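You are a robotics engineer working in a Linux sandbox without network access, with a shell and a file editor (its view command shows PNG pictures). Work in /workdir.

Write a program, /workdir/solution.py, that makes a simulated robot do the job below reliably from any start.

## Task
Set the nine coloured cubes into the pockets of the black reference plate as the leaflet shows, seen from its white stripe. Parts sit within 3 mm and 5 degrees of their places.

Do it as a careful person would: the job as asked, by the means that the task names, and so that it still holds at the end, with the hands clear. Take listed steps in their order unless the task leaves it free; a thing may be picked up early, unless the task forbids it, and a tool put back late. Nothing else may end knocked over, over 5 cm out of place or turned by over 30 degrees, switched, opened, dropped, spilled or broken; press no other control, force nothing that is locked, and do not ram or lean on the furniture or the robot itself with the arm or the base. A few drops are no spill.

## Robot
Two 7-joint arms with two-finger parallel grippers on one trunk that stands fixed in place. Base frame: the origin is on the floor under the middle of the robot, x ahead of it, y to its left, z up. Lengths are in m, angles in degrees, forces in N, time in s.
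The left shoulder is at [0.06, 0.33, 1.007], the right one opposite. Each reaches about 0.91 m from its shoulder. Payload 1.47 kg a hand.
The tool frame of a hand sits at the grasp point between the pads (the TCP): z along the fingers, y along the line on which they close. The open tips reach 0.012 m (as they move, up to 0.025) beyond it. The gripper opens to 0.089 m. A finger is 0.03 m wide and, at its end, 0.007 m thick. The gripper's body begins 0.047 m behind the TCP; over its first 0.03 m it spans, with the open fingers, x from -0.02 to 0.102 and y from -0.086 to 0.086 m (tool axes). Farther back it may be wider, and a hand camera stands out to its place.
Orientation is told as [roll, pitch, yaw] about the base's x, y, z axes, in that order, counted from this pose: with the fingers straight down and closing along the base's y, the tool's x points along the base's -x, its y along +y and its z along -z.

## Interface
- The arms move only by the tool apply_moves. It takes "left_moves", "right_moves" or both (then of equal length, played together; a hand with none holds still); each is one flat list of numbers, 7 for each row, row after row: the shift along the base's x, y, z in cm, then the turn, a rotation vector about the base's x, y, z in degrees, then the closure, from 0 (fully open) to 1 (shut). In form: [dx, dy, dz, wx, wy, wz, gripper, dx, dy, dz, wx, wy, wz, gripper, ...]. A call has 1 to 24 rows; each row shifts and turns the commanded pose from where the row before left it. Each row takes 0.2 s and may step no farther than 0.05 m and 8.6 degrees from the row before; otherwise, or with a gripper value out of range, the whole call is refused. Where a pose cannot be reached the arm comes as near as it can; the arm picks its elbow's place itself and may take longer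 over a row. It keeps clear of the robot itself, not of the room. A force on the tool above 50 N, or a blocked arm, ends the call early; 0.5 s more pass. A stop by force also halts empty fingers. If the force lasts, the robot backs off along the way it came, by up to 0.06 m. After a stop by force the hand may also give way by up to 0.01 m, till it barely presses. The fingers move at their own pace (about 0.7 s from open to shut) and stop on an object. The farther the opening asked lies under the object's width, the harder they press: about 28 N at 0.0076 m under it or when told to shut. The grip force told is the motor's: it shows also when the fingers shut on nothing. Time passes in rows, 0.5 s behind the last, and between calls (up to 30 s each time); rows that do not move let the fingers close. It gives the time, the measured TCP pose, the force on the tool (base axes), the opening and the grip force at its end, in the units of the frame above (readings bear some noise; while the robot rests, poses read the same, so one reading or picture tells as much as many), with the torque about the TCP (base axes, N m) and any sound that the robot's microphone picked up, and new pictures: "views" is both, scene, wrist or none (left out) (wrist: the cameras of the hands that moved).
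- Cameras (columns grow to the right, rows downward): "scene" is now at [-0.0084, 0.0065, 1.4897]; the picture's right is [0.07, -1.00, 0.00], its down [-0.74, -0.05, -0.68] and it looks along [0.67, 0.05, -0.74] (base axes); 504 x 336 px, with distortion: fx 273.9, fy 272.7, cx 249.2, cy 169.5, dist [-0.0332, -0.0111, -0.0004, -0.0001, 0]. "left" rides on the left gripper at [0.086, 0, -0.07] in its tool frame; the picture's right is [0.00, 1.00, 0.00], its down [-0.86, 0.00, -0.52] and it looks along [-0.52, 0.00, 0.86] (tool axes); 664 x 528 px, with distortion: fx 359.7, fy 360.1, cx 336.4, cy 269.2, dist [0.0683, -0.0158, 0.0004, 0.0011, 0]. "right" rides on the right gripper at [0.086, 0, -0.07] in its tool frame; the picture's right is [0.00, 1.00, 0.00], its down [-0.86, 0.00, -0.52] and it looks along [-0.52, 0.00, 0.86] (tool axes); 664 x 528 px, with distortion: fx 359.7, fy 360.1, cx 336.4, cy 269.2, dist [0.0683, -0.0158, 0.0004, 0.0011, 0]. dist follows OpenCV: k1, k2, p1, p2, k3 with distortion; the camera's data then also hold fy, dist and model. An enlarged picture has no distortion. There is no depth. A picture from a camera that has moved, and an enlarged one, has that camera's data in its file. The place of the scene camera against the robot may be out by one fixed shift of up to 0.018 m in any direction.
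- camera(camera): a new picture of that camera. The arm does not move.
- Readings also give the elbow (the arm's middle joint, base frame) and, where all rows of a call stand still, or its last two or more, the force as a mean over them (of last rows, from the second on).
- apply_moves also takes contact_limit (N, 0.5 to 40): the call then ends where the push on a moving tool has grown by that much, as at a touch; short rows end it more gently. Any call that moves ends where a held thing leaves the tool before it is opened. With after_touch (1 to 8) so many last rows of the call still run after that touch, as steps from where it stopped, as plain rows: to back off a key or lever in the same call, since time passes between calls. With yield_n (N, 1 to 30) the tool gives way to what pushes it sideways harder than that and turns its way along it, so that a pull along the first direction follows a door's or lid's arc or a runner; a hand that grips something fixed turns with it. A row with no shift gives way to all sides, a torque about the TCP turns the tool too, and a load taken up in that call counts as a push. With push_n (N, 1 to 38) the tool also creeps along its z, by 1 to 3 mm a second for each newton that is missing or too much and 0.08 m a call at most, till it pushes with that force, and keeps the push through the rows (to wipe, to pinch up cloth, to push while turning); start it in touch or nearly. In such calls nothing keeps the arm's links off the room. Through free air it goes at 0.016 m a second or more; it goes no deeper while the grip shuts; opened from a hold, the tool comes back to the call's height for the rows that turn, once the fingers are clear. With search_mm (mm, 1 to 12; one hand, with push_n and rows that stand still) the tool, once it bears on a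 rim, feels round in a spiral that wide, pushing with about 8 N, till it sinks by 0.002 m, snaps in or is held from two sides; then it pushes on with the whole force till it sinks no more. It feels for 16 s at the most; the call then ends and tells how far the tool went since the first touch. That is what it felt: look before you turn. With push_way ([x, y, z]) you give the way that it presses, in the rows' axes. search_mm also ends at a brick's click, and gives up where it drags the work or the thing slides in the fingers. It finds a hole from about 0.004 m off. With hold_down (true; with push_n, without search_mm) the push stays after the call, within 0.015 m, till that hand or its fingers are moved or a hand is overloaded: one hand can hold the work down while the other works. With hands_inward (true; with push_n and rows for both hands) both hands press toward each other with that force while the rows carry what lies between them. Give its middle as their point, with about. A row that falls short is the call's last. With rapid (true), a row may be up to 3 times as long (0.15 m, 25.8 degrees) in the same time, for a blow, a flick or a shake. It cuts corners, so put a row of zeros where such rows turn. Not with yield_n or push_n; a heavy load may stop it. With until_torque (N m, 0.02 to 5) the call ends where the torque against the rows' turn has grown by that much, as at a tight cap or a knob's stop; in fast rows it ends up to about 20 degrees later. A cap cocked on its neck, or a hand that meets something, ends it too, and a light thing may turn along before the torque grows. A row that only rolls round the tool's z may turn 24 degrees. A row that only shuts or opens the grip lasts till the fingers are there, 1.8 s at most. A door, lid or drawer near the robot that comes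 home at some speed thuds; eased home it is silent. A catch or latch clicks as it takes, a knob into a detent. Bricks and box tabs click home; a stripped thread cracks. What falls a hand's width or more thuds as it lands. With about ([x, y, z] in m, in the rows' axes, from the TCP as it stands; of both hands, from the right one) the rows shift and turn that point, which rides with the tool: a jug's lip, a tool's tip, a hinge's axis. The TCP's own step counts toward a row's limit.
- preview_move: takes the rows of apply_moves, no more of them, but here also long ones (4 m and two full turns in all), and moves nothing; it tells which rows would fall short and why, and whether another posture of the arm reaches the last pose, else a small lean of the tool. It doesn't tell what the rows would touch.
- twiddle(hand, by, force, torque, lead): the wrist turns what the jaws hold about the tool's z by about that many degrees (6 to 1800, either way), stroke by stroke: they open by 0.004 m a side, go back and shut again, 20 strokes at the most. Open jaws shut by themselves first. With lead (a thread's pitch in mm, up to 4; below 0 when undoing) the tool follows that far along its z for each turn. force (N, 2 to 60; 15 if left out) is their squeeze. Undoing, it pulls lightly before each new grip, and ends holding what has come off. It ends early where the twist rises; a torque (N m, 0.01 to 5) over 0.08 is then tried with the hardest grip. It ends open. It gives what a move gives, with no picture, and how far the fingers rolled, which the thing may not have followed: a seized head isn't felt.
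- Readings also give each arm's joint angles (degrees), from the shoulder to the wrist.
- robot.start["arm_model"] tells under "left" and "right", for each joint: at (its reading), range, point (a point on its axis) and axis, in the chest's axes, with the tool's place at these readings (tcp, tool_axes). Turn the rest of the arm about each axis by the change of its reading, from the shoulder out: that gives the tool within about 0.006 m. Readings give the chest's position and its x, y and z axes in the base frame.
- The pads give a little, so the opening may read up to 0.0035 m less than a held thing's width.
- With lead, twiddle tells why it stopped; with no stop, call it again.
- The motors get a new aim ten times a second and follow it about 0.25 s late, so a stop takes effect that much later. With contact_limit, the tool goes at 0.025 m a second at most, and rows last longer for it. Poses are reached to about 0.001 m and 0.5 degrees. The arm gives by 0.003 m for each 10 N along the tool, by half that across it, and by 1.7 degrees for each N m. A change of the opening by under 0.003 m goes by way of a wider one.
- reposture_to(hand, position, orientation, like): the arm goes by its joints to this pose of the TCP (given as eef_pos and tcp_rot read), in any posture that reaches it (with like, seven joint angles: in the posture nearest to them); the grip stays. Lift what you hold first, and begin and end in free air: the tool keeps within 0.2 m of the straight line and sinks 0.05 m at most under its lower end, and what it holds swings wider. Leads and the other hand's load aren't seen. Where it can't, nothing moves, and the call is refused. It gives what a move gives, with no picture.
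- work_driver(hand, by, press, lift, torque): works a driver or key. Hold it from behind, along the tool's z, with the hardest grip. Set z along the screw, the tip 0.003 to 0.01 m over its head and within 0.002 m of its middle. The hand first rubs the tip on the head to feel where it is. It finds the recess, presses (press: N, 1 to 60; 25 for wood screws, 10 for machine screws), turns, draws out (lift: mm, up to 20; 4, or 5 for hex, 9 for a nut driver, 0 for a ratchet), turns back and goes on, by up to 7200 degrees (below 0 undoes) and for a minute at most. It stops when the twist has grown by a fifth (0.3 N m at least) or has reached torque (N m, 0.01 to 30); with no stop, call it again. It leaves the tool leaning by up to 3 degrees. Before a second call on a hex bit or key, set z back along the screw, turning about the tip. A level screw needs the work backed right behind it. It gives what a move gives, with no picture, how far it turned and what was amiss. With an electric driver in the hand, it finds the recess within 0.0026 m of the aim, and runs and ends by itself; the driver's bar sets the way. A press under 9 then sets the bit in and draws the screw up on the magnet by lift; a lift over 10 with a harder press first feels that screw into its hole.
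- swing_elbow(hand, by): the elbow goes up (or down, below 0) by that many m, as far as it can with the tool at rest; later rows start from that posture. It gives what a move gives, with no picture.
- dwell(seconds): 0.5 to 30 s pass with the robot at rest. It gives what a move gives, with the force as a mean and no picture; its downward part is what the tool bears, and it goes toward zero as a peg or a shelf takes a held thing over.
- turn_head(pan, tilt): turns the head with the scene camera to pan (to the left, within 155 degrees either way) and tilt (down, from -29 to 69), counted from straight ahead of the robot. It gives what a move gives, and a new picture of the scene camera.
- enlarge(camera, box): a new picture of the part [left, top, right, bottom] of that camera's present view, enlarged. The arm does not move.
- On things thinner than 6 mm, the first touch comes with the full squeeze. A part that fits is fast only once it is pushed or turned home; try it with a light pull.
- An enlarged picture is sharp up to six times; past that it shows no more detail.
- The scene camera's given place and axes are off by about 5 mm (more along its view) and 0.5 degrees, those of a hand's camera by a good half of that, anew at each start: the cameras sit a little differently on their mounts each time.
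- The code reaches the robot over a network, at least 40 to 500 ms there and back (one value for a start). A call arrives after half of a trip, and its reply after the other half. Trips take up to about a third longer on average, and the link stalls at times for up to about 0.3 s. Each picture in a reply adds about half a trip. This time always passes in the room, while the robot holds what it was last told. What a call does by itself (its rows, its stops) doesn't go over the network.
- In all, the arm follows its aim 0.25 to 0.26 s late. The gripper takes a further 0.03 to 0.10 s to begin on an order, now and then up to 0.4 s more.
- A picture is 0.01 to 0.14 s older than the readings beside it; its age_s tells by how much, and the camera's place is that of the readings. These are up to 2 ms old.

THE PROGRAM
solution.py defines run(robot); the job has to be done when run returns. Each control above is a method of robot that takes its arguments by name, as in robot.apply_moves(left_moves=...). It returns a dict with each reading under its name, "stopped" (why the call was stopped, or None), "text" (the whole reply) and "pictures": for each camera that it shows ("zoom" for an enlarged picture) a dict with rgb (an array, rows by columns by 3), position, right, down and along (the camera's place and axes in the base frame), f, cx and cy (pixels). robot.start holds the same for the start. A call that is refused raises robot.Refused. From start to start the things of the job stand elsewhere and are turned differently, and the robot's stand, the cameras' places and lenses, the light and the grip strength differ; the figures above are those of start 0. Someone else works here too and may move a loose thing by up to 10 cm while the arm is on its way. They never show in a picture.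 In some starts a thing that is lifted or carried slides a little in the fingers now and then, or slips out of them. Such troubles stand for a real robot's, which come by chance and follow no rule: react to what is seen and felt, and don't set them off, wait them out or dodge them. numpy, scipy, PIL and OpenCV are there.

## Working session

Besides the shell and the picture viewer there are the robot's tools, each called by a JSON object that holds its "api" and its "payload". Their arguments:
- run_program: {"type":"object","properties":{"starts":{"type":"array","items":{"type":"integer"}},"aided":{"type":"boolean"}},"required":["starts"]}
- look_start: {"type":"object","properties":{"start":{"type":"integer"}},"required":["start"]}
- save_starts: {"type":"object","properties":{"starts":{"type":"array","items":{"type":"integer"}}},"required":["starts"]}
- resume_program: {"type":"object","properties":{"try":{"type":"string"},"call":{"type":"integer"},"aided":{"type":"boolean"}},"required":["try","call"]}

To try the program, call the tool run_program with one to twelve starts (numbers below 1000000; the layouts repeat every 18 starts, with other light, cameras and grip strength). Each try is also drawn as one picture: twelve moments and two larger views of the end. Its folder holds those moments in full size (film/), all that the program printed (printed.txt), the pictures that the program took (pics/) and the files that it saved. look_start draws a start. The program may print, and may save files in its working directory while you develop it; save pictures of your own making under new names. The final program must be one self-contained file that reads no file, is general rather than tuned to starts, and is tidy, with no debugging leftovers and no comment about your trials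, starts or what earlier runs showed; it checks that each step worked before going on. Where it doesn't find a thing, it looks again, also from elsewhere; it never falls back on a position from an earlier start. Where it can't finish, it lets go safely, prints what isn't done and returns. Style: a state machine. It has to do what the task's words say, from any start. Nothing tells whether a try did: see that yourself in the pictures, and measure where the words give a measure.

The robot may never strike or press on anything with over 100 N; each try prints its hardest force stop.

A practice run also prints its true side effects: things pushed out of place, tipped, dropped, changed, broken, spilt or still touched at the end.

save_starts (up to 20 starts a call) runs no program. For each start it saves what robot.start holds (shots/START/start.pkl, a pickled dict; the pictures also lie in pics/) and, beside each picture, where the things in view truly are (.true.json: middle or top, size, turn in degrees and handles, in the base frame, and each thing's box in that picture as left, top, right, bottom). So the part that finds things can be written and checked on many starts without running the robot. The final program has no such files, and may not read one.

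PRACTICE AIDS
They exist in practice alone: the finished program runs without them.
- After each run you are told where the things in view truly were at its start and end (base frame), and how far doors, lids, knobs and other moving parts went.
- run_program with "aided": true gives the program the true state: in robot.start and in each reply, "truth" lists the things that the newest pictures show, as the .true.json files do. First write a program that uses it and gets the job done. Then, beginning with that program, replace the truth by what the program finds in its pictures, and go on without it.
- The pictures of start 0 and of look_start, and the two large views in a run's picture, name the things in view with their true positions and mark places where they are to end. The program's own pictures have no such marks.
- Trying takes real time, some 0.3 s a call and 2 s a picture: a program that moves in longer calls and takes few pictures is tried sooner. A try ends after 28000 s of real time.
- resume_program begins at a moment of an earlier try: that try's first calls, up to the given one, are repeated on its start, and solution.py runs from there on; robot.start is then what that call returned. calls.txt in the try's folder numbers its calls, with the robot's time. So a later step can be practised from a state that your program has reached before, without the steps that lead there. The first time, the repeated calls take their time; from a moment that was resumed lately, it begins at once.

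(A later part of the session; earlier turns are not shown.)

```bash
cd /workdir && ls && wc -l dev/p*.py && cat dev/p3_job.py
```

```text
dev
pics
runs
shots
solution.py
start0
  697 dev/p1_vision.py
  370 dev/p2_plan.py
  447 dev/p3_job.py
   35 dev/p4_debug.py
 1549 total


# ------------------------------------------------------------------- the job

HEAD_DIRECTIONS = [(0, 42), (25, 42), (-25, 42), (0, 30), (0, 55)]
MOST_SETBACKS = 40
MOST_TRIES = 14                     # errands begun for any one colour


class State(enum.Enum):
    PREPARE = "clear the head's view and calibrate the hand cameras"
    READ_LEAFLET = "read the leaflet"
    MEASURE_PLATE = "find and measure the plate"
    SURVEY = "look where everything is"
    SEARCH = "look for a missing cube from elsewhere"
    CHOOSE = "plan the next errand"
    APPROACH = "measure the cube from above"
    GRASP = "grasp the cube"
    CARRY = "carry the cube over its goal"
    ALIGN = "line the cube up with its pocket"
    INSERT = "lower the cube into its pocket"
    DIVERT = "find a free spot for the held cube"
    SET_DOWN = "set the cube down on a free spot"
    RELEASE = "let go of the cube"
    INSPECT = "check the whole plate"
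    FINISH = "take the hands clear"
    DONE = "nothing"


class Job:
    """The state machine; each state is the method of its name, which returns the next state."""

    def __init__(self, robot):
        self.robot = robot
        self.arms = [Arm(robot, "left"), Arm(robot, "right")]
        self.head = Head(robot)
        self.world = None
        self.errand = None
        self.held = None            # the cube in the tool's frame
        self.setbacks = 0
        self.misses = 0             # of the pocket, with the present hold
        self.inspections = 0
        self.tries = dict.fromkeys(COLOURS, 0)
        self.abandoned = {}         # colours with the reason
        self.ruled_out = []         # colours with a place where the hand saw no such cube

    def run(self):
        state = State.PREPARE
        while state is not State.DONE:
            try:
                state = getattr(self, state.name.lower())()
            except self.robot.Refused as refusal:
                state = self.recover(state, refusal)
        self.report()

    def setback(self, what, state):
        print(what)
        self.setbacks += 1
        return state if self.setbacks < MOST_SETBACKS else State.FINISH

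    def recover(self, state, refusal):
        what = f"Could not {state.value}: {refusal}"
        if state is State.FINISH:
            print(what)
            return State.DONE
        if self.world is None or self.world.plate is None:
            return self.setback(what, state)
        return self.setback(what, State.DIVERT if any(arm.holds_cube for arm in self.arms) else State.SURVEY)

    def abandon(self, colour, reason):
        self.abandoned[colour] = reason
        return self.setback(f"The {colour} cube is left out: {reason}.", State.CHOOSE)

    def report(self):
        missing = [colour for colour in COLOURS if self.world is None or colour not in self.world.seated]
        for colour in missing:
            print(f"Not done: the {colour} cube is not in its pocket ({self.abandoned.get(colour, 'stopped early')}).")
        if not missing:
            print("All nine cubes sit in their pockets.")

    def next_colour(self):
        order = sorted(COLOURS, key=lambda colour: POCKETS.index(self.world.pockets[colour]))
        return next((c for c in order if c not in self.world.seated and c not in self.abandoned), None)

    # Moves

    def rise(self, arm):
        target = self.world.above(arm.aim)
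        return target.p[2] < arm.aim.p[2] + 0.002 or arm.move(target, step=0.015)

    def travel(self, arm, target, step=0.04):
        """Up, and then over everything to a pose."""
        if self.world is None:
            return arm.move(target, step=step)
        return self.rise(arm) and arm.move(*self.world.route(arm.aim, target, round(arm.width, 2)), step=step)

    def rest(self, arms):
        for arm in arms:
            if not arm.resting:
                self.travel(arm, arm.rest)
                arm.take_rest_posture()

    def send(self, arm, target, opening):
        """Takes one empty hand out, with the other at rest."""
        self.rest(other for other in self.arms if other is not arm)
        self.rise(arm)
        arm.set_opening(opening)
        return self.travel(arm, target)

    def look_over(self, point, height, twist):
        """A hand's view down on a point; None if neither hand gets there."""
        arm = min(self.arms, key=lambda each: level_distance(each.shoulder, point))
        bearing = arm.bearing(point)
        for back, lean in itertools.product((0.0, 0.03, 0.06, 0.09, 0.12), (0, 10)):
            tool = tool_pose(point + turn("z", bearing) @ (-back, 0, height), bearing + arm.side * twist, lean)
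            if (arm.spare_reach(tool) > 0.01
                    and self.world.wall_clearance(tool.place(hand_points(FULL_OPENING))) > 0.035):
                self.send(arm, self.world.above(tool), FULL_OPENING)
                return arm.look()
        return None

    # Looks

    def find_cubes(self, view, colours, height_slack, thorough=()):
        world = self.world
        return find_cubes(view, colours, world.bench, world.sheet, world.plate, height_slack, thorough, self.ruled_out)

    def update_plate(self, view):
        plate = track_plate(view, self.world.plate) or find_plate(view, self.world.bench, PLATE_ON_BENCH)
        if plate is not None:
            self.world.set_plate(plate)
        return plate is not None

    def update_cubes(self, view, colours, wanted=None):
        """Takes in the loose cubes that a hand's view shows well; tells whether the wanted one is among them."""
        world, seen = self.world, {}
        for colour, fit in self.find_cubes(view, set(colours) - world.seated, 0.003, [wanted]).items():
            expected = colour in world.cubes and level_distance(world.cubes[colour].p, fit.pose.p) < 0.02
            if fit.seen > 0.7 and fit.support > (0.6 if expected and colour == wanted else 0.75):
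                seen[colour] = fit.pose
        world.cubes.update(seen)
        return wanted in seen

    def is_seated(self, view, colour):
        fit = fit_seated_cube(view, colour, self.world.place_of(colour))
        return fit.support > 0.75 and fit.seen > 0.7

    def confirm_seated(self, view, colour):
        if self.update_plate(view) and self.is_seated(view, colour):
            self.world.seated.add(colour)
            self.world.set_plate(self.world.plate)
        return colour in self.world.seated

    def measure_hold(self):
        """Looks how the cube now lies between the pads; returns the view, with the cube masked."""
        arm = self.errand.arm
        view = arm.look()
        fit = fit_held_cube(view, self.errand.colour, arm.tool, self.held)
        if fit.support > 0.6:
            held = arm.tool.inverse() @ fit.pose
            _, swing, spin = rotation_vector(held.axes)
            swing = self.errand.grip.lean if abs(swing - self.errand.grip.lean) < 3 else swing
            self.held = Pose(held.p, turn("z", spin) @ turn("y", swing))
        view.open = view.covering([(arm.tool @ self.held).place(SIGNS * (CUBE / 2 + 0.001))])
        return view

    def slipped(self):
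        return self.setback(f"The {self.errand.colour} cube slipped out of the fingers.", State.SURVEY)

    # States

    def prepare(self):
        for arm in self.arms:
            arm.set_opening(FULL_OPENING)
            self.rest([arm])
            best = find_mount(View(arm.picture(), Pose()), arm.tool)
            for shift in ((0.0, -0.08, 0.0), (-0.04, 0.06, 0.04), (0.05, 0.0, 0.05)):
                if best.support < 0.9:
                    arm.move(arm.rest.shifted(np.multiply(shift, (1, arm.side, 1))))
                    best = best_of([best, find_mount(View(arm.picture(), Pose()), arm.tool)])
            if best.support < 0.6:
                return self.setback(f"The {arm.name} camera does not show its fingers.", State.FINISH)
            arm.mount = best.pose
        self.rest(self.arms)
        return State.READ_LEAFLET

    def read_leaflet(self):
        corners = box_corners((-SHEET_SIZE[0] / 2 - 0.04, -0.04, 0), (SHEET_SIZE[0] / 2 + 0.04, SHEET_SIZE[1] + 0.04, 0))
        for direction in HEAD_DIRECTIONS:
            sheet = find_sheet(self.head.face(direction))
            view = sheet and self.head.zoom(sheet.place(corners))
            sheet = view and (find_sheet(view) or sheet)
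            pattern = sheet and read_pattern(view, sheet)
            if pattern:
                self.world = World(self.arms, sheet, pattern)
                return State.MEASURE_PLATE
        return self.setback("The leaflet cannot be read.", State.FINISH)

    def measure_plate(self):
        world = self.world
        for direction in HEAD_DIRECTIONS:
            self.rest(self.arms)
            self.head.face(direction)
            view = self.head.zoom_around(np.array([0.6, 0.0, world.bench]), 0.7)
            rough = find_plate(view, world.bench, PLATE_FREE)
            view = rough and self.head.zoom_around(rough.p, 0.15)
            rough = view and (find_plate(view, rough.p[2] - PLATE_HEIGHT, PLATE_FREE) or rough)
            for twist in (20, 60) if rough else ():
                view = self.look_over(rough.p, 0.15, twist)
                plate = view and find_plate(view, rough.p[2] - PLATE_HEIGHT, PLATE_FREE)
                if plate is None:
                    continue
                if world.plate is None and np.linalg.norm(plate.p - rough.p) < 0.035:
                    self.head.correction = Pose(plate.p - rough.p)
                    world.sheet = self.head.correction @ world.sheet
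                world.bench = plate.p[2] - PLATE_HEIGHT
                world.set_plate(plate)
                world.ground += list(plate.place(SIGNS * (*PLATE_HALF, 0)))
                world.ground += list(world.sheet.place(SIGNS * (SHEET_SIZE[0] / 2, 0, 0)))
                return State.SURVEY
        return self.setback("The plate is not to be found.", State.FINISH)

    def survey(self):
        world = self.world
        self.rest(self.arms)
        self.head.face(HEAD_DIRECTIONS[0])
        foot = world.sheet.p[0]
        halves = (box_corners((foot - 0.31, -0.07 * side, world.bench), (foot + 0.04, 0.5 * side, world.bench + 0.04))
                  for side in (1, -1))
        views = [view for view in map(self.head.zoom, halves) if view]
        plates = [track_plate(view, world.plate) for view in views]
        if not any(plate and level_distance(plate.p, world.plate.p) < 0.006 for plate in plates):
            return self.setback("The plate is no longer where it was.", State.MEASURE_PLATE)

        found = [self.find_cubes(view, COLOURS, 0.002) for view in views]
        for colour in COLOURS:
            fit = best_of(fits[colour] for fits in found)
            if colour in world.seated:
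                if fit.merit < 0.85 or level_distance(fit.pose.p, world.place_of(colour).p) < 0.02:
                    continue
                world.seated.remove(colour)
            if 0 < fit.merit < 0.8:
                view = self.head.zoom_around(fit.pose.p, 0.09)
                if view:
                    view.white = views[0].white
                    fit = best_of([fit, self.find_cubes(view, [colour], 0.002, [colour])[colour]])
            world.cubes.pop(colour, None)
            if fit.merit > 0.55:
                world.cubes[colour] = fit.pose
            if fit.merit > 0.85 and fit.pose.p[2] > world.bench:
                world.ground.append(fit.pose.p)

        points, rooms = zip(*(flat_places(view, world.bench) for view in views))
        world.spots = [spot for spot in zip(points[0], np.max(rooms, axis=0)) if spot[1] > 0.021]
        return State.CHOOSE

    def search(self):
        world, colour = self.world, self.next_colour()
        self.ruled_out = [entry for entry in self.ruled_out if entry[0] != colour]
        middle = world.sheet.levelled().place([0, -0.15, 0]) * (1, 0, 1)
        points = [world.plate.p] + [middle + (0, y, 0) for y in (0.0, -0.17, 0.17, -0.34, 0.34, -0.5, 0.5)]
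        for twist, point in itertools.product((20, 70), points):
            view = self.look_over(point, 0.17, twist)
            if view and self.update_cubes(view, [colour], colour):
                return State.CHOOSE
        return self.abandon(colour, "it is nowhere to be seen")

    def choose(self):
        world, colour = self.world, self.next_colour()
        if colour is None:
            return State.INSPECT
        self.tries[colour] += 1
        if self.tries[colour] > MOST_TRIES:
            return self.abandon(colour, "it failed too often")
        if colour not in world.cubes:
            return State.SEARCH
        for _ in range(12):
            errand = world.errand_for(colour) or world.errand_making_room(colour)
            if errand is None:
                break
            ends = (errand.pick, errand.drop)
            short = [tool for tool in ends if not errand.arm.can_reach(world.above(tool), tool)]
            if not short:
                self.errand = errand
                return State.APPROACH
            world.troubles += [(errand.arm, tool, np.inf) for tool in short]
        return self.abandon(colour, "neither hand can take it to its pocket")

    def approach(self):
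        world, errand = self.world, self.errand
        arm, colour = errand.arm, errand.colour
        expected = world.cubes[colour]
        if not self.send(arm, world.above(errand.pick), errand.grip.opening):
            world.troubles.append((arm, errand.pick, 10.0))
            return self.setback(f"The {arm.name} hand did not get over the {colour} cube.", State.SURVEY)
        view = arm.look()
        if level_distance(expected.p, world.place_of(colour).p) < 0.015 and self.confirm_seated(view, colour):
            return State.SURVEY
        if beyond_plate(world.plate, expected.p) < 0.05:
            self.update_plate(view)
        if not self.update_cubes(view, COLOURS, colour):
            self.ruled_out.append((colour, expected.p))
            return self.setback(f"The {colour} cube is not under the hand.", State.SURVEY)
        if level_distance(expected.p, world.cubes[colour].p) > 0.025:
            return self.setback(f"The {colour} cube is not where it was.", State.SURVEY)

        picks = [pick for pick in world.picks(colour) if pick.arm is arm and pick.grip.lean == errand.grip.lean
                 and abs(pick.pick.yaw - errand.pick.yaw) < 25]
        pick = cheapest(picks)
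        if pick is None or (world.cubes[colour].tilt > 8 and errand.spot is None):
            return State.CHOOSE
        self.errand = replace(errand, grip=pick.grip, pick=pick.pick)
        return State.GRASP

    def grasp(self):
        world, errand = self.world, self.errand
        arm, colour = errand.arm, errand.colour
        arm.set_opening(errand.grip.opening)
        arm.steer(errand.pick.raised(arm.tool.p[2] - errand.pick.p[2] - 0.015))
        arm.steer(errand.pick, step=0.005, contact_limit=5)
        if arm.tool.p[2] - errand.pick.p[2] < 0.005:
            arm.set_opening(0.0)
        if not arm.holds_cube:
            arm.set_opening(errand.grip.opening)
            world.troubles.append((arm, errand.pick, 3.0))
            return self.setback(f"The fingers did not get hold of the {colour} cube.", State.SURVEY)
        self.held, self.misses = errand.grip.held, 0
        self.ruled_out = [entry for entry in self.ruled_out if entry[0] != colour]
        return State.CARRY

    def carry(self):
        world, errand = self.world, self.errand
        arm, colour = errand.arm, errand.colour
        arrived = self.travel(arm, world.above(errand.drop), step=0.025)
        if not arm.holds_cube:
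            return self.slipped()
        if not arrived:
            world.troubles.append((arm, errand.drop, 10.0))
            return self.setback(f"The {colour} cube did not get over its goal.", State.DIVERT)
        view = self.measure_hold()
        plate_seen = self.update_plate(view)
        self.update_cubes(view, set(COLOURS) - {colour})
        if errand.spot is not None:
            if world.is_free(colour, errand.spot.p, 0.045) and beyond_plate(world.plate, errand.spot.p) > 0.03:
                return State.SET_DOWN
            return self.setback(f"The spot for the {colour} cube is no longer free.", State.DIVERT)
        way = world.way_to_pocket(arm, colour, self.held) if plate_seen else None
        if way is None:
            return self.setback(f"The {colour} cube cannot go into its pocket from here.", State.DIVERT)
        self.errand = replace(errand, drop=way.tool)
        if level_distance(way.tool.p, errand.drop.p) > 0.02 or angle_between(way.tool, errand.drop) > 15:
            return self.setback(f"The {colour} cube needs another way into its pocket.", State.CARRY)
        return State.ALIGN

    def align(self):
        world, arm, colour = self.world, self.errand.arm, self.errand.colour
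        if arm.tool.p[2] > self.errand.drop.p[2] + 0.04:
            arm.steer(self.errand.drop.raised(0.038))
        for _ in range(4):
            free = arm.steer(self.errand.drop.raised(POCKET_DEPTH + 0.004), step=0.005, contact_limit=5)
            if not arm.holds_cube:
                return self.slipped()
            if not self.update_plate(self.measure_hold()):
                return self.setback("The plate is not under the hand.", State.CARRY)
            place = world.place_of(colour)
            yaw = arm.tool.yaw + wrap(place.yaw - arm.tool.yaw, 90)
            drop = tool_pose(place.p, yaw, 0) @ self.held.inverse()
            self.errand = replace(self.errand, drop=drop)
            if level_distance(drop.p, arm.tool.p) > 0.007 or angle_between(drop, arm.tool) > 8:
                return self.setback(f"The {colour} cube is well off its pocket.", State.CARRY)
            if not free and arm.tool.p[2] > drop.p[2] + POCKET_DEPTH + 0.007:
                return self.setback(f"Something is in the way of the {colour} cube.", State.DIVERT)
            if level_distance((arm.tool @ self.held).p, place.p) < 0.0007 and angle_between(drop, arm.tool) < 1.5:
                break
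        return State.INSERT

    def insert(self):
        arm, colour, drop = self.errand.arm, self.errand.colour, self.errand.drop
        arm.move(arm.aim.raised(drop.p[2] - arm.tool.p[2] - 0.0015), step=0.002, contact_limit=6)
        if arm.holds_cube and arm.tool.p[2] > drop.p[2] + 0.0025:
            arm.feel_for_pocket()
        if not arm.holds_cube:
            return self.slipped()
        if arm.tool.p[2] < drop.p[2] + 0.005:
            return State.RELEASE
        self.misses += 1
        return self.setback(f"The {colour} cube missed its pocket.", State.CARRY if self.misses < 3 else State.DIVERT)

    def divert(self):
        errand = self.errand
        self.rise(errand.arm)
        self.errand = self.world.to_spot([replace(errand, cost=0.0)], onward=False)
        if self.errand is None:
            self.errand = replace(errand, drop=errand.pick, spot=(errand.pick @ errand.grip.held).stood_up())
        return State.CARRY

    def set_down(self):
        world, errand = self.world, self.errand
        arm, colour = errand.arm, errand.colour

        def height():
            return cube_corners(arm.tool @ self.held)[:, 2].min() - world.bench

        touched = not arm.move(arm.aim.raised(0.014 - height()), step=0.005, contact_limit=4)
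        if not touched:
            touched = not arm.move(arm.aim.raised(-0.005 - height()), step=0.002, contact_limit=4)
        if not arm.holds_cube:
            return self.slipped()
        if touched and height() < TRAY_FLOOR + 0.004:
            return State.RELEASE
        world.spots = [spot for spot in world.spots if level_distance(spot[0], errand.spot.p) > 0.025]
        return self.setback(f"The spot for the {colour} cube is not flat.", State.DIVERT)

    def release(self):
        arm, colour = self.errand.arm, self.errand.colour
        self.world.cubes[colour] = (arm.tool @ self.held).stood_up()
        arm.set_opening(RELEASE_OPENING)
        self.rise(arm)
        if self.errand.spot is None and not self.confirm_seated(arm.look(), colour):
            return self.setback(f"The {colour} cube does not sit right.", State.SURVEY)
        return State.SURVEY

    def inspect(self):
        world = self.world
        doubtful = set(world.seated)
        for twist in (20, 65, 110):
            view = self.look_over(world.plate.p, 0.15, twist) if doubtful else None
            if view and self.update_plate(view):
                doubtful = {colour for colour in doubtful if not self.is_seated(view, colour)}
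        world.seated -= doubtful
        self.inspections += 1
        if doubtful and self.inspections < 4:
            return self.setback(f"Not seen in their pockets: {', '.join(sorted(doubtful))}.", State.SURVEY)
        return State.FINISH

    def finish(self):
        for arm in self.arms:
            if arm.holds_cube:
                self.travel(arm, self.world.above(self.errand.pick), step=0.025)
                arm.move(self.errand.pick.raised(-0.005), step=0.003, contact_limit=4)
                arm.set_opening(RELEASE_OPENING)
        self.rest(self.arms)
        return State.DONE


def run(robot):
    Job(robot).run()
```

```bash
cd /workdir && cat dev/p2_plan.py dev/p4_debug.py dev/build.sh
```

```text
# ----------------------------------------------------------------- the robot

FULL_OPENING = 0.0888
FINGERS_DOWN = np.diag([-1.0, 1.0, -1.0])
ELBOW_UP = [-40, -29, 0, 119, 0, 90, -170]
FLANGE, WRIST_OFFSET, WRIST_REACH = 0.247, 0.076, 0.649
MOST_ROWS = 24


def tool_pose(point, yaw, lean):
    """Fingers down; a lean takes the wrist back over the hand's camera."""
    return Pose(point, turn("z", yaw) @ turn("y", -lean) @ FINGERS_DOWN)


def lean_of(tool):
    ahead, _, up = tool.axes[:, 2] @ turn("z", tool.yaw)
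    return np.degrees(np.arctan2(ahead, -up))


def between(start, end, step, angle=7.0):
    """The poses on the way from one tool pose to another, with a gentle start and stop."""
    first, last = (np.array([*tool.p, tool.yaw, lean_of(tool)]) for tool in (start, end))
    change = last - first
    count = int(np.ceil(max(np.linalg.norm(change[:3]) / step, np.linalg.norm(change[3:]) / angle)))
    stops = [first + change * (k + 0.5) / count for k in range(count if count > 1 else 0)]
    return [tool_pose(stop[:3], *stop[3:]) for stop in stops] + [end]


@lru_cache(maxsize=None)
def hand_points(opening):
    """Points on the fingers, the knuckles, the camera and the wrist, in the tool's frame."""
    tip = fingertip(opening)
    profile = [(0.0, 0.0), (0.009, 0.0), (0.009, 0.009), (0.013, 0.018), (0.015, 0.028), (0.021, 0.038),
               (0.044, 0.075)]
    fingers = [(x, side * (opening / 2 + out), tip - back)
               for x in np.linspace(-0.014, 0.014, 9) for side in (-1, 1) for out, back in profile]
    camera = list(itertools.product((0.07, 0.102), (-0.025, 0.0, 0.025), (-0.047, -0.09)))
    wrist = [(0.05 * np.cos(a), 0.05 * np.sin(a), z)
             for a in np.radians(range(0, 360, 30)) for z in (-0.08, -0.14, -0.22)]
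    return np.array(fingers + camera + wrist)


class Arm:
    """One arm: its latest readings, the pose it was last told, and its camera."""

    def __init__(self, robot, name):
        self.robot, self.name = robot, name
        self.side = 1 if name == "left" else -1
        self.shoulder = np.array(robot.start["chest position"]) + (0.06, 0.33 * self.side, 0.0)
        self.rest = tool_pose(self.shoulder + (0.24, 0.22 * self.side, 0.093), 50 * self.side, 0)
        self.mount = Pose()
        self.closure = 0.0
        self.resting = False
        self.read(robot.start)

    def read(self, reply):
        roll, pitch, yaw = reply[f"{self.name}_tcp_rot"]
        axes = turn("z", yaw) @ turn("y", pitch) @ turn("x", roll) @ FINGERS_DOWN
        self.tool = self.aim = Pose(reply[f"{self.name}_eef_pos"], axes)
        self.width = reply[f"{self.name}_width"]

    @property
    def holds_cube(self):
        return self.closure == 1 and abs(self.width - CUBE) < 0.0045

    def bearing(self, point):
        return np.degrees(np.arctan2(point[1] - self.shoulder[1], point[0] - self.shoulder[0]))

    def twist(self, tool):
        """How far the last joint is turned from its stop, with the elbow upright."""
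        return self.side * (tool.yaw - self.bearing(tool.p))

    def spare_reach(self, tool):
        along = tool.axes[:, 2]
        to_flange = tool.p - FLANGE * along - self.shoulder
        return WRIST_REACH - np.linalg.norm(to_flange - WRIST_OFFSET * unit(to_flange - (to_flange @ along) * along))

    def rows(self, poses):
        steps = [(*(b.p - a.p) * 100, *rotation_vector(b.axes @ a.axes.T), self.closure)
                 for a, b in zip([self.aim] + poses, poses)]
        return {f"{self.name}_moves": [float(number) for row in steps for number in row]}

    def play(self, poses, **options):
        """Runs through poses; tells whether the arm got to the last one."""
        self.resting = False
        for first in range(0, len(poses), MOST_ROWS):
            part = poses[first:first + MOST_ROWS]
            reply = self.robot.apply_moves(**self.rows(part), views="none", **options)
            self.read(reply)
            if (reply["stopped"] or np.linalg.norm(self.tool.p - part[-1].p) > 0.006
                    or angle_between(self.tool, part[-1]) > 3):
                return False
            self.aim = part[-1]
        return True

    def move(self, *targets, step=0.04, **options):
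        poses = [pose for a, b in zip((self.aim,) + targets, targets) for pose in between(a, b, step)]
        return self.play(poses + poses[-1:], **options)

    def steer(self, target, **options):
        """A short move that also makes up for what the arm now stands off its aim."""
        return self.move(Pose(self.aim.p + target.p - self.tool.p, target.axes @ self.tool.axes.T @ self.aim.axes),
                         **options)

    def can_reach(self, *targets):
        poses = [pose for a, b in zip((self.aim,) + targets, targets) for pose in between(a, b, 0.25, 50)]
        return not any("fall short" in key for key in self.robot.preview_move(**self.rows(poses)))

    def set_opening(self, opening):
        closure = float(np.clip(1 - opening / FULL_OPENING, 0, 1))
        if closure != self.closure:
            self.closure = closure
            self.play([self.aim])

    def feel_for_pocket(self):
        rows = self.rows([self.aim] * 2)
        self.read(self.robot.apply_moves(**rows, views="none", push_n=8, search_mm=4, push_way=[0, 0, -1]))

    def take_rest_posture(self):
        self.read(self.robot.reposture_to(hand=self.name, position=self.rest.p.tolist(),
                                          orientation=[0, 0, 50 * self.side], like=ELBOW_UP))
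        self.resting = True

    def picture(self):
        return self.robot.camera(camera=self.name)["pictures"][self.name]

    def look(self):
        view = View(self.picture(), self.tool @ self.mount @ self.tool.inverse())
        view.open = view.covering(self.tool.place(solid) for solid in finger_solids(self.width))
        return view


class Head:
    def __init__(self, robot):
        self.robot = robot
        self.correction = Pose()
        self.direction = self.picture = None

    def face(self, direction):
        if direction != self.direction:
            self.direction = direction
            self.picture = self.robot.turn_head(pan=direction[0], tilt=direction[1])["pictures"]["scene"]
        return View(self.picture, self.correction)

    def zoom(self, points):
        """A new, enlarged view that takes in some points; None if they lie outside the picture."""
        whole = View(self.picture, self.correction)
        pixels = whole.project(points)
        low, high = (np.clip(np.rint(end), 0, whole.size) for end in (pixels.min(axis=0), pixels.max(axis=0)))
        if (high - low).min() < 24:
            return None
        reply = self.robot.enlarge(camera="scene", box=[int(end) for end in (*low, *high)])
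        return View(reply["pictures"]["zoom"], self.correction)

    def zoom_around(self, point, radius):
        return self.zoom(point + SIGNS * (radius, radius, 0.02))


# ------------------------------------------------------------------ planning

GRIP_DEPTH = 0.014                  # of the fingertips under the cube's top
RELEASE_OPENING = 0.037
HEADROOM = 0.022                    # under a carried cube
LEANS = (0, 7, 14, 20)


@dataclass(frozen=True)
class Grip:
    lean: float
    offset: float = 0.0
    opening: float = 0.046

    @cached_property
    def held(self):
        """The cube in the tool's frame."""
        axes = turn("y", self.lean)
        tips = (self.offset, 0.0, GRIP_DEPTH - CUBE / 2 - 0.012 * np.sin(np.radians(self.lean)))
        return Pose((0.0, 0.0, fingertip(CUBE)) - axes @ tips, axes)

    @property
    def cost(self):
        return (self.lean / 13) ** 2 + 200 * abs(self.offset) + 100 * (Grip.opening - self.opening)


GRIPS = [Grip(*choice) for choice in itertools.product(LEANS, (0.0, -0.005, 0.005), (0.046, 0.038))]


@dataclass
class Way:
    cost: float
    tool: Pose


@dataclass
class Errand:
    """One trip of a cube: into its pocket, or else to a free spot."""
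    colour: str
    arm: Arm
    grip: Grip
    pick: Pose
    drop: Pose
    spot: Pose = None
    cost: float = 0.0


def shortfall(value, wanted, scale):
    return (max(0.0, wanted - value) / scale) ** 2


def cheapest(choices):
    return min((choice for choice in choices if choice.cost < np.inf), key=lambda choice: choice.cost, default=None)


class World:
    """What is known of the bench, and the errands that it allows."""

    def __init__(self, arms, sheet, pattern):
        self.arms, self.sheet = arms, sheet
        self.pockets = {colour: pocket for pocket, colour in pattern.items()}
        self.bench = sheet.p[2]
        self.plate = None
        self.cubes, self.seated = {}, set()
        self.ground = []            # points that are known to lie on the bench
        self.spots = []             # flat places, with the room round each
        self.troubles = []          # tool poses that did not work, with what that counts against them

    def place_of(self, colour):
        return seat(self.plate, self.pockets[colour])

    def set_plate(self, plate):
        self.plate = plate.levelled()
        self.cubes.update({colour: self.place_of(colour) for colour in self.seated})

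    def above(self, tool):
        """The pose over another at which a held cube passes over all the others."""
        top = max([self.bench + CUBE] + [cube_corners(cube)[:, 2].max() for cube in self.cubes.values()])
        return tool.raised(max(0.0, top + HEADROOM + CUBE / 2 + Grip(0).held.p[2] - tool.p[2]))

    def wall_clearance(self, points):
        """From the leaflet, and from the equipment that stands in line with its foot."""
        behind, beside = beyond_foot(self.sheet, points)
        lean = np.radians(SHEET_LEAN)
        over_sheet = (points[:, 2] - self.bench) * np.sin(lean) - behind * np.cos(lean)
        return np.maximum(-behind, np.minimum(over_sheet, -beside)).min()

    def clearance(self, points, colour):
        """From the plate and from the cubes of other colours."""
        boxes = [(self.plate.raised(-PLATE_HEIGHT / 2), (*PLATE_HALF, PLATE_HEIGHT / 2))]
        boxes += [(cube, CUBE / 2) for name, cube in self.cubes.items()
                  if name != colour and level_distance(cube.p, points[0]) < 0.16]
        return min(box_distance(pose, half, points).min() for pose, half in boxes)

    def strain(self, arm, tool, opening, colour):
        """What speaks against taking the hand down to a pose; infinite where it cannot be done."""
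        twist = arm.twist(tool)
        spare = arm.spare_reach(tool.raised(self.bench + 0.102 - tool.p[2]))
        if not -20 < twist < 150 or abs(tool.yaw) > 140 or spare < 0.002:
            return np.inf
        points = tool.place(hand_points(opening))
        wall, room = self.wall_clearance(points), self.clearance(points, colour)
        if wall < 0.0 or room < 0.001:
            return np.inf
        trouble = sum(cost for other, pose, cost in self.troubles
                      if other is arm and level_distance(pose.p, tool.p) < 0.015
                      and abs(pose.yaw - tool.yaw) < 12 and abs(lean_of(pose) - lean_of(tool)) < 4)
        return (trouble + shortfall(twist, 10, 12) + shortfall(spare, 0.025, 0.012) + shortfall(wall, 0.03, 0.012)
                + shortfall(room, 0.006, 0.0025) + (tool.yaw / 110) ** 2)

    def way(self, arm, colour, cube, held, opening):
        """The best of the tool poses that have a cube, standing where `cube` does, held as `held`."""
        spins = (0, 180) if cube.tilt > 8 else (0, 90, 180, 270)
        tools = (tool_pose(cube.p, cube.yaw + spin, 0) @ held.inverse() for spin in spins)
        return cheapest(Way(self.strain(arm, tool, opening, colour), tool) for tool in tools)

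    def is_free(self, colour, point, room):
        return all(level_distance(cube.p, point) > room for name, cube in self.cubes.items() if name != colour)

    def way_to_pocket(self, arm, colour, held):
        place = self.place_of(colour)
        return self.way(arm, colour, place, held, RELEASE_OPENING) if self.is_free(colour, place.p, 0.038) else None

    def picks(self, colour):
        """Errands that are planned as far as the grasp."""
        ways = ((arm, grip, self.way(arm, colour, self.cubes[colour], grip.held, grip.opening))
                for arm in self.arms for grip in GRIPS)
        return [Errand(colour, arm, grip, way.tool, None, cost=way.cost + grip.cost) for arm, grip, way in ways if way]

    def to_pocket(self, picks):
        ways = ((pick, self.way_to_pocket(pick.arm, pick.colour, pick.grip.held)) for pick in picks)
        return cheapest(replace(pick, drop=way.tool, cost=pick.cost + way.cost) for pick, way in ways if way)

    def free_spots(self, colour):
        """Flat places on the bench that leave room for a cube and the fingers round it."""
        hull = cv2.convexHull(np.array(self.ground, np.float32)[:, :2])
        chosen = []
        for point, room in sorted(self.spots, key=lambda spot: -spot[1]):
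            if (cv2.pointPolygonTest(hull, (float(point[0]), float(point[1])), True) > -0.005
                    and beyond_foot(self.sheet, point)[0] < -0.05 and beyond_plate(self.plate, point) > 0.04
                    and self.is_free(colour, point, 0.056)
                    and all(level_distance(point, other) > 0.015 for other, _ in chosen)):
                chosen.append((point, room))
        return chosen

    def to_spot(self, picks, onward):
        """The best errand to a free spot; with onward, one from which the cube can go on to its pocket."""
        picks = [cheapest(pick for pick in picks if (pick.arm, pick.grip.lean) == key)
                 for key in dict.fromkeys((pick.arm, pick.grip.lean) for pick in picks)]
        if not picks:
            return None
        colour = picks[0].colour
        sequels = [(arm, Grip(lean), self.way_to_pocket(arm, colour, Grip(lean).held))
                   for arm in self.arms for lean in LEANS]
        errands = []
        for (point, room), yaw in itertools.product(self.free_spots(colour), range(0, 90, 15)):
            spot = Pose((*point[:2], self.bench + CUBE / 2 + TRAY_FLOOR / 2), turn("z", yaw))
            later = 0.0
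            if onward:
                ways = ((self.way(arm, colour, spot, grip.held, grip.opening), grip.cost + end.cost)
                        for arm, grip, end in sequels if end)
                later = min((way.cost + cost for way, cost in ways if way), default=np.inf)
            for pick in picks if later < np.inf else ():
                way = self.way(pick.arm, colour, spot, pick.grip.held, RELEASE_OPENING)
                if way:
                    cost = (pick.cost + way.cost + later + shortfall(room, 0.032, 0.005)
                            + 3 * level_distance(point, pick.pick.p))
                    errands.append(replace(pick, drop=way.tool, spot=spot, cost=cost))
        return cheapest(errands)

    def errand_for(self, colour):
        """Straight into the pocket if that is easy, or else by way of a free spot."""
        picks = self.picks(colour)
        direct = self.to_pocket(picks) if self.cubes[colour].tilt < 8 else None
        if direct and direct.cost < 8:
            return direct
        relay = self.to_spot(picks, onward=True)
        return direct if direct and (relay is None or direct.cost < relay.cost + 4) else relay

    def errand_making_room(self, colour):
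        """Takes away a cube that is in the way of this one's."""
        ends = np.array([self.cubes[colour].p, self.place_of(colour).p])
        others = sorted(set(self.cubes) - self.seated - {colour},
                        key=lambda name: level_distance(ends, self.cubes[name].p).min())
        helpful = [name for name in others if self.without(name).errand_for(colour)]
        near = [name for name in others if level_distance(ends, self.cubes[name].p).min() < 0.06]
        for name in helpful + near:
            elsewhere = copy.copy(self)
            elsewhere.spots = [spot for spot in self.spots if level_distance(spot[0], self.cubes[name].p) > 0.05]
            errand = elsewhere.to_spot(self.picks(name), onward=False)
            if errand:
                return errand
        return None

    def without(self, colour):
        other = copy.copy(self)
        other.cubes = {name: cube for name, cube in self.cubes.items() if name != colour}
        other.spots = self.spots + [(self.cubes[colour].p, CUBE)]
        return other

    def route(self, start, end, opening):
        """Waypoints that keep the hand off the leaflet and the equipment on its way."""
        away = -self.sheet.levelled().axes[:, 1]
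        at_ends = min(self.wall_clearance(tool.place(hand_points(opening))) for tool in (start, end))
        for back in (0.0, 0.03, 0.06, 0.09):
            a, b = start.shifted(away * back), end.shifted(away * back)
            on_way = min(self.wall_clearance(tool.place(hand_points(opening))) for tool in between(a, b, 0.02))
            if on_way > min(0.02, at_ends - 0.002):
                break
        return [a, b, end] if back else [end]


# ---- development log (not part of the final program)
import time as _time
np.set_printoptions(precision=1, suppress=True, linewidth=220)
def _p(x): return 'None' if x is None else '(%.1f %.1f %.1f y%.1f t%.1f)' % (*(x.p*1000), x.yaw, x.tilt)
_T = [0.0]; _calls = [0]
def _wrap_state(name):
    f = getattr(Job, name)
    def g(self):
        t = _time.process_time(); nxt = f(self); e = self.errand; w = self.world; o = ''
        if name == 'prepare': o = ' '.join('%s mount p %s r %s' % (a.name, np.array2string(a.mount.p*1000, precision=2), np.array2string(rotation_vector(a.mount.axes), precision=3)) for a in self.arms)
        if name == 'read_leaflet' and w: o = _p(w.sheet) + ' ' + ' '.join(w.pockets)
        if name == 'measure_plate' and w: o = 'plate %s bench %.4f head %s sheet %s' % (_p(w.plate), w.bench, self.head.correction.p*1000, _p(w.sheet))
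        if name == 'survey': o = ' '.join('%s(%.0f %.0f %.0f)' % (c[:2], *(x.p*1000)) + ('T%.0f' % x.tilt if x.tilt > 4 else '') for c, x in w.cubes.items() if c not in w.seated)
        if name in ('choose', 'divert') and e and nxt in (State.APPROACH, State.CARRY): o = '%s %s %s pick %s tw%.0f drop %s tw%.0f spot %s cost %.1f' % (e.colour, e.arm.name, (e.grip.lean, e.grip.offset, e.grip.opening), _p(e.pick), e.arm.twist(e.pick), _p(e.drop), e.arm.twist(e.drop), e.spot is not None, e.cost)
        if name == 'approach': o = '%s %s' % (_p(w.cubes.get(e.colour)), (e.grip.lean, e.grip.offset, e.grip.opening))
        if name == 'grasp': o = 'off %s w%.1f' % ((e.arm.tool.p-e.pick.p)*1000, e.arm.width*1000)
        if name in ('carry', 'align', 'insert', 'set_down'): o = 'held %s %s off %s' % (self.held.p*1000, rotation_vector(self.held.axes), (e.arm.tool.p-e.drop.p)*1000) + (' plate ' + _p(w.plate) if name == 'align' else '')
        print('[%d %.0fs %.1fc] %s>%s %s' % (_calls[0], _T[0], _time.process_time()-t, name, nxt.name, o), flush=True)
        return nxt
    setattr(Job, name, g)
for _s in State:
    if _s is not State.DONE: _wrap_state(_s.name.lower())
class _Spy:
    def __init__(s, r): s._r = r; s.start = r.start; s.Refused = r.Refused
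    def __getattr__(s, n):
        def f(**k):
            r = getattr(s._r, n)(**k); _calls[0] += 1; _T[0] = r.get('t', _T[0])
            if r.get('stopped') and 'contact_limit' not in k or 'search_mm' in k or (r.get('stopped') and 'contact' not in r['stopped'] and 'touch' not in r['stopped']): print('   call', _calls[0], n, 'SEARCH' if 'search_mm' in k else '', 'stopped:', str(r.get('stopped'))[:150])
            if n == 'preview_move' and any('fall short' in x for x in r): print('   preview', [str(v)[:200] for x, v in r.items() if 'fall short' in x])
            return r
        return f
def run(robot):
    Job(_Spy(robot)).run()
#!/bin/bash
# usage: dev/build.sh [final]
cd /workdir
if [ "$1" = final ]; then cat dev/p1_vision.py dev/p2_plan.py dev/p3_job.py > solution.py
else cat dev/p1_vision.py dev/p2_plan.py dev/p3_job.py dev/p4_debug.py > solution.py; fi
cat dev/p1_vision.py dev/p2_plan.py dev/p3_job.py > dev/sol.py
python -c "import ast;ast.parse(open('solution.py').read());import sys;sys.path.insert(0,'dev');import sol" && wc -l solution.py
```

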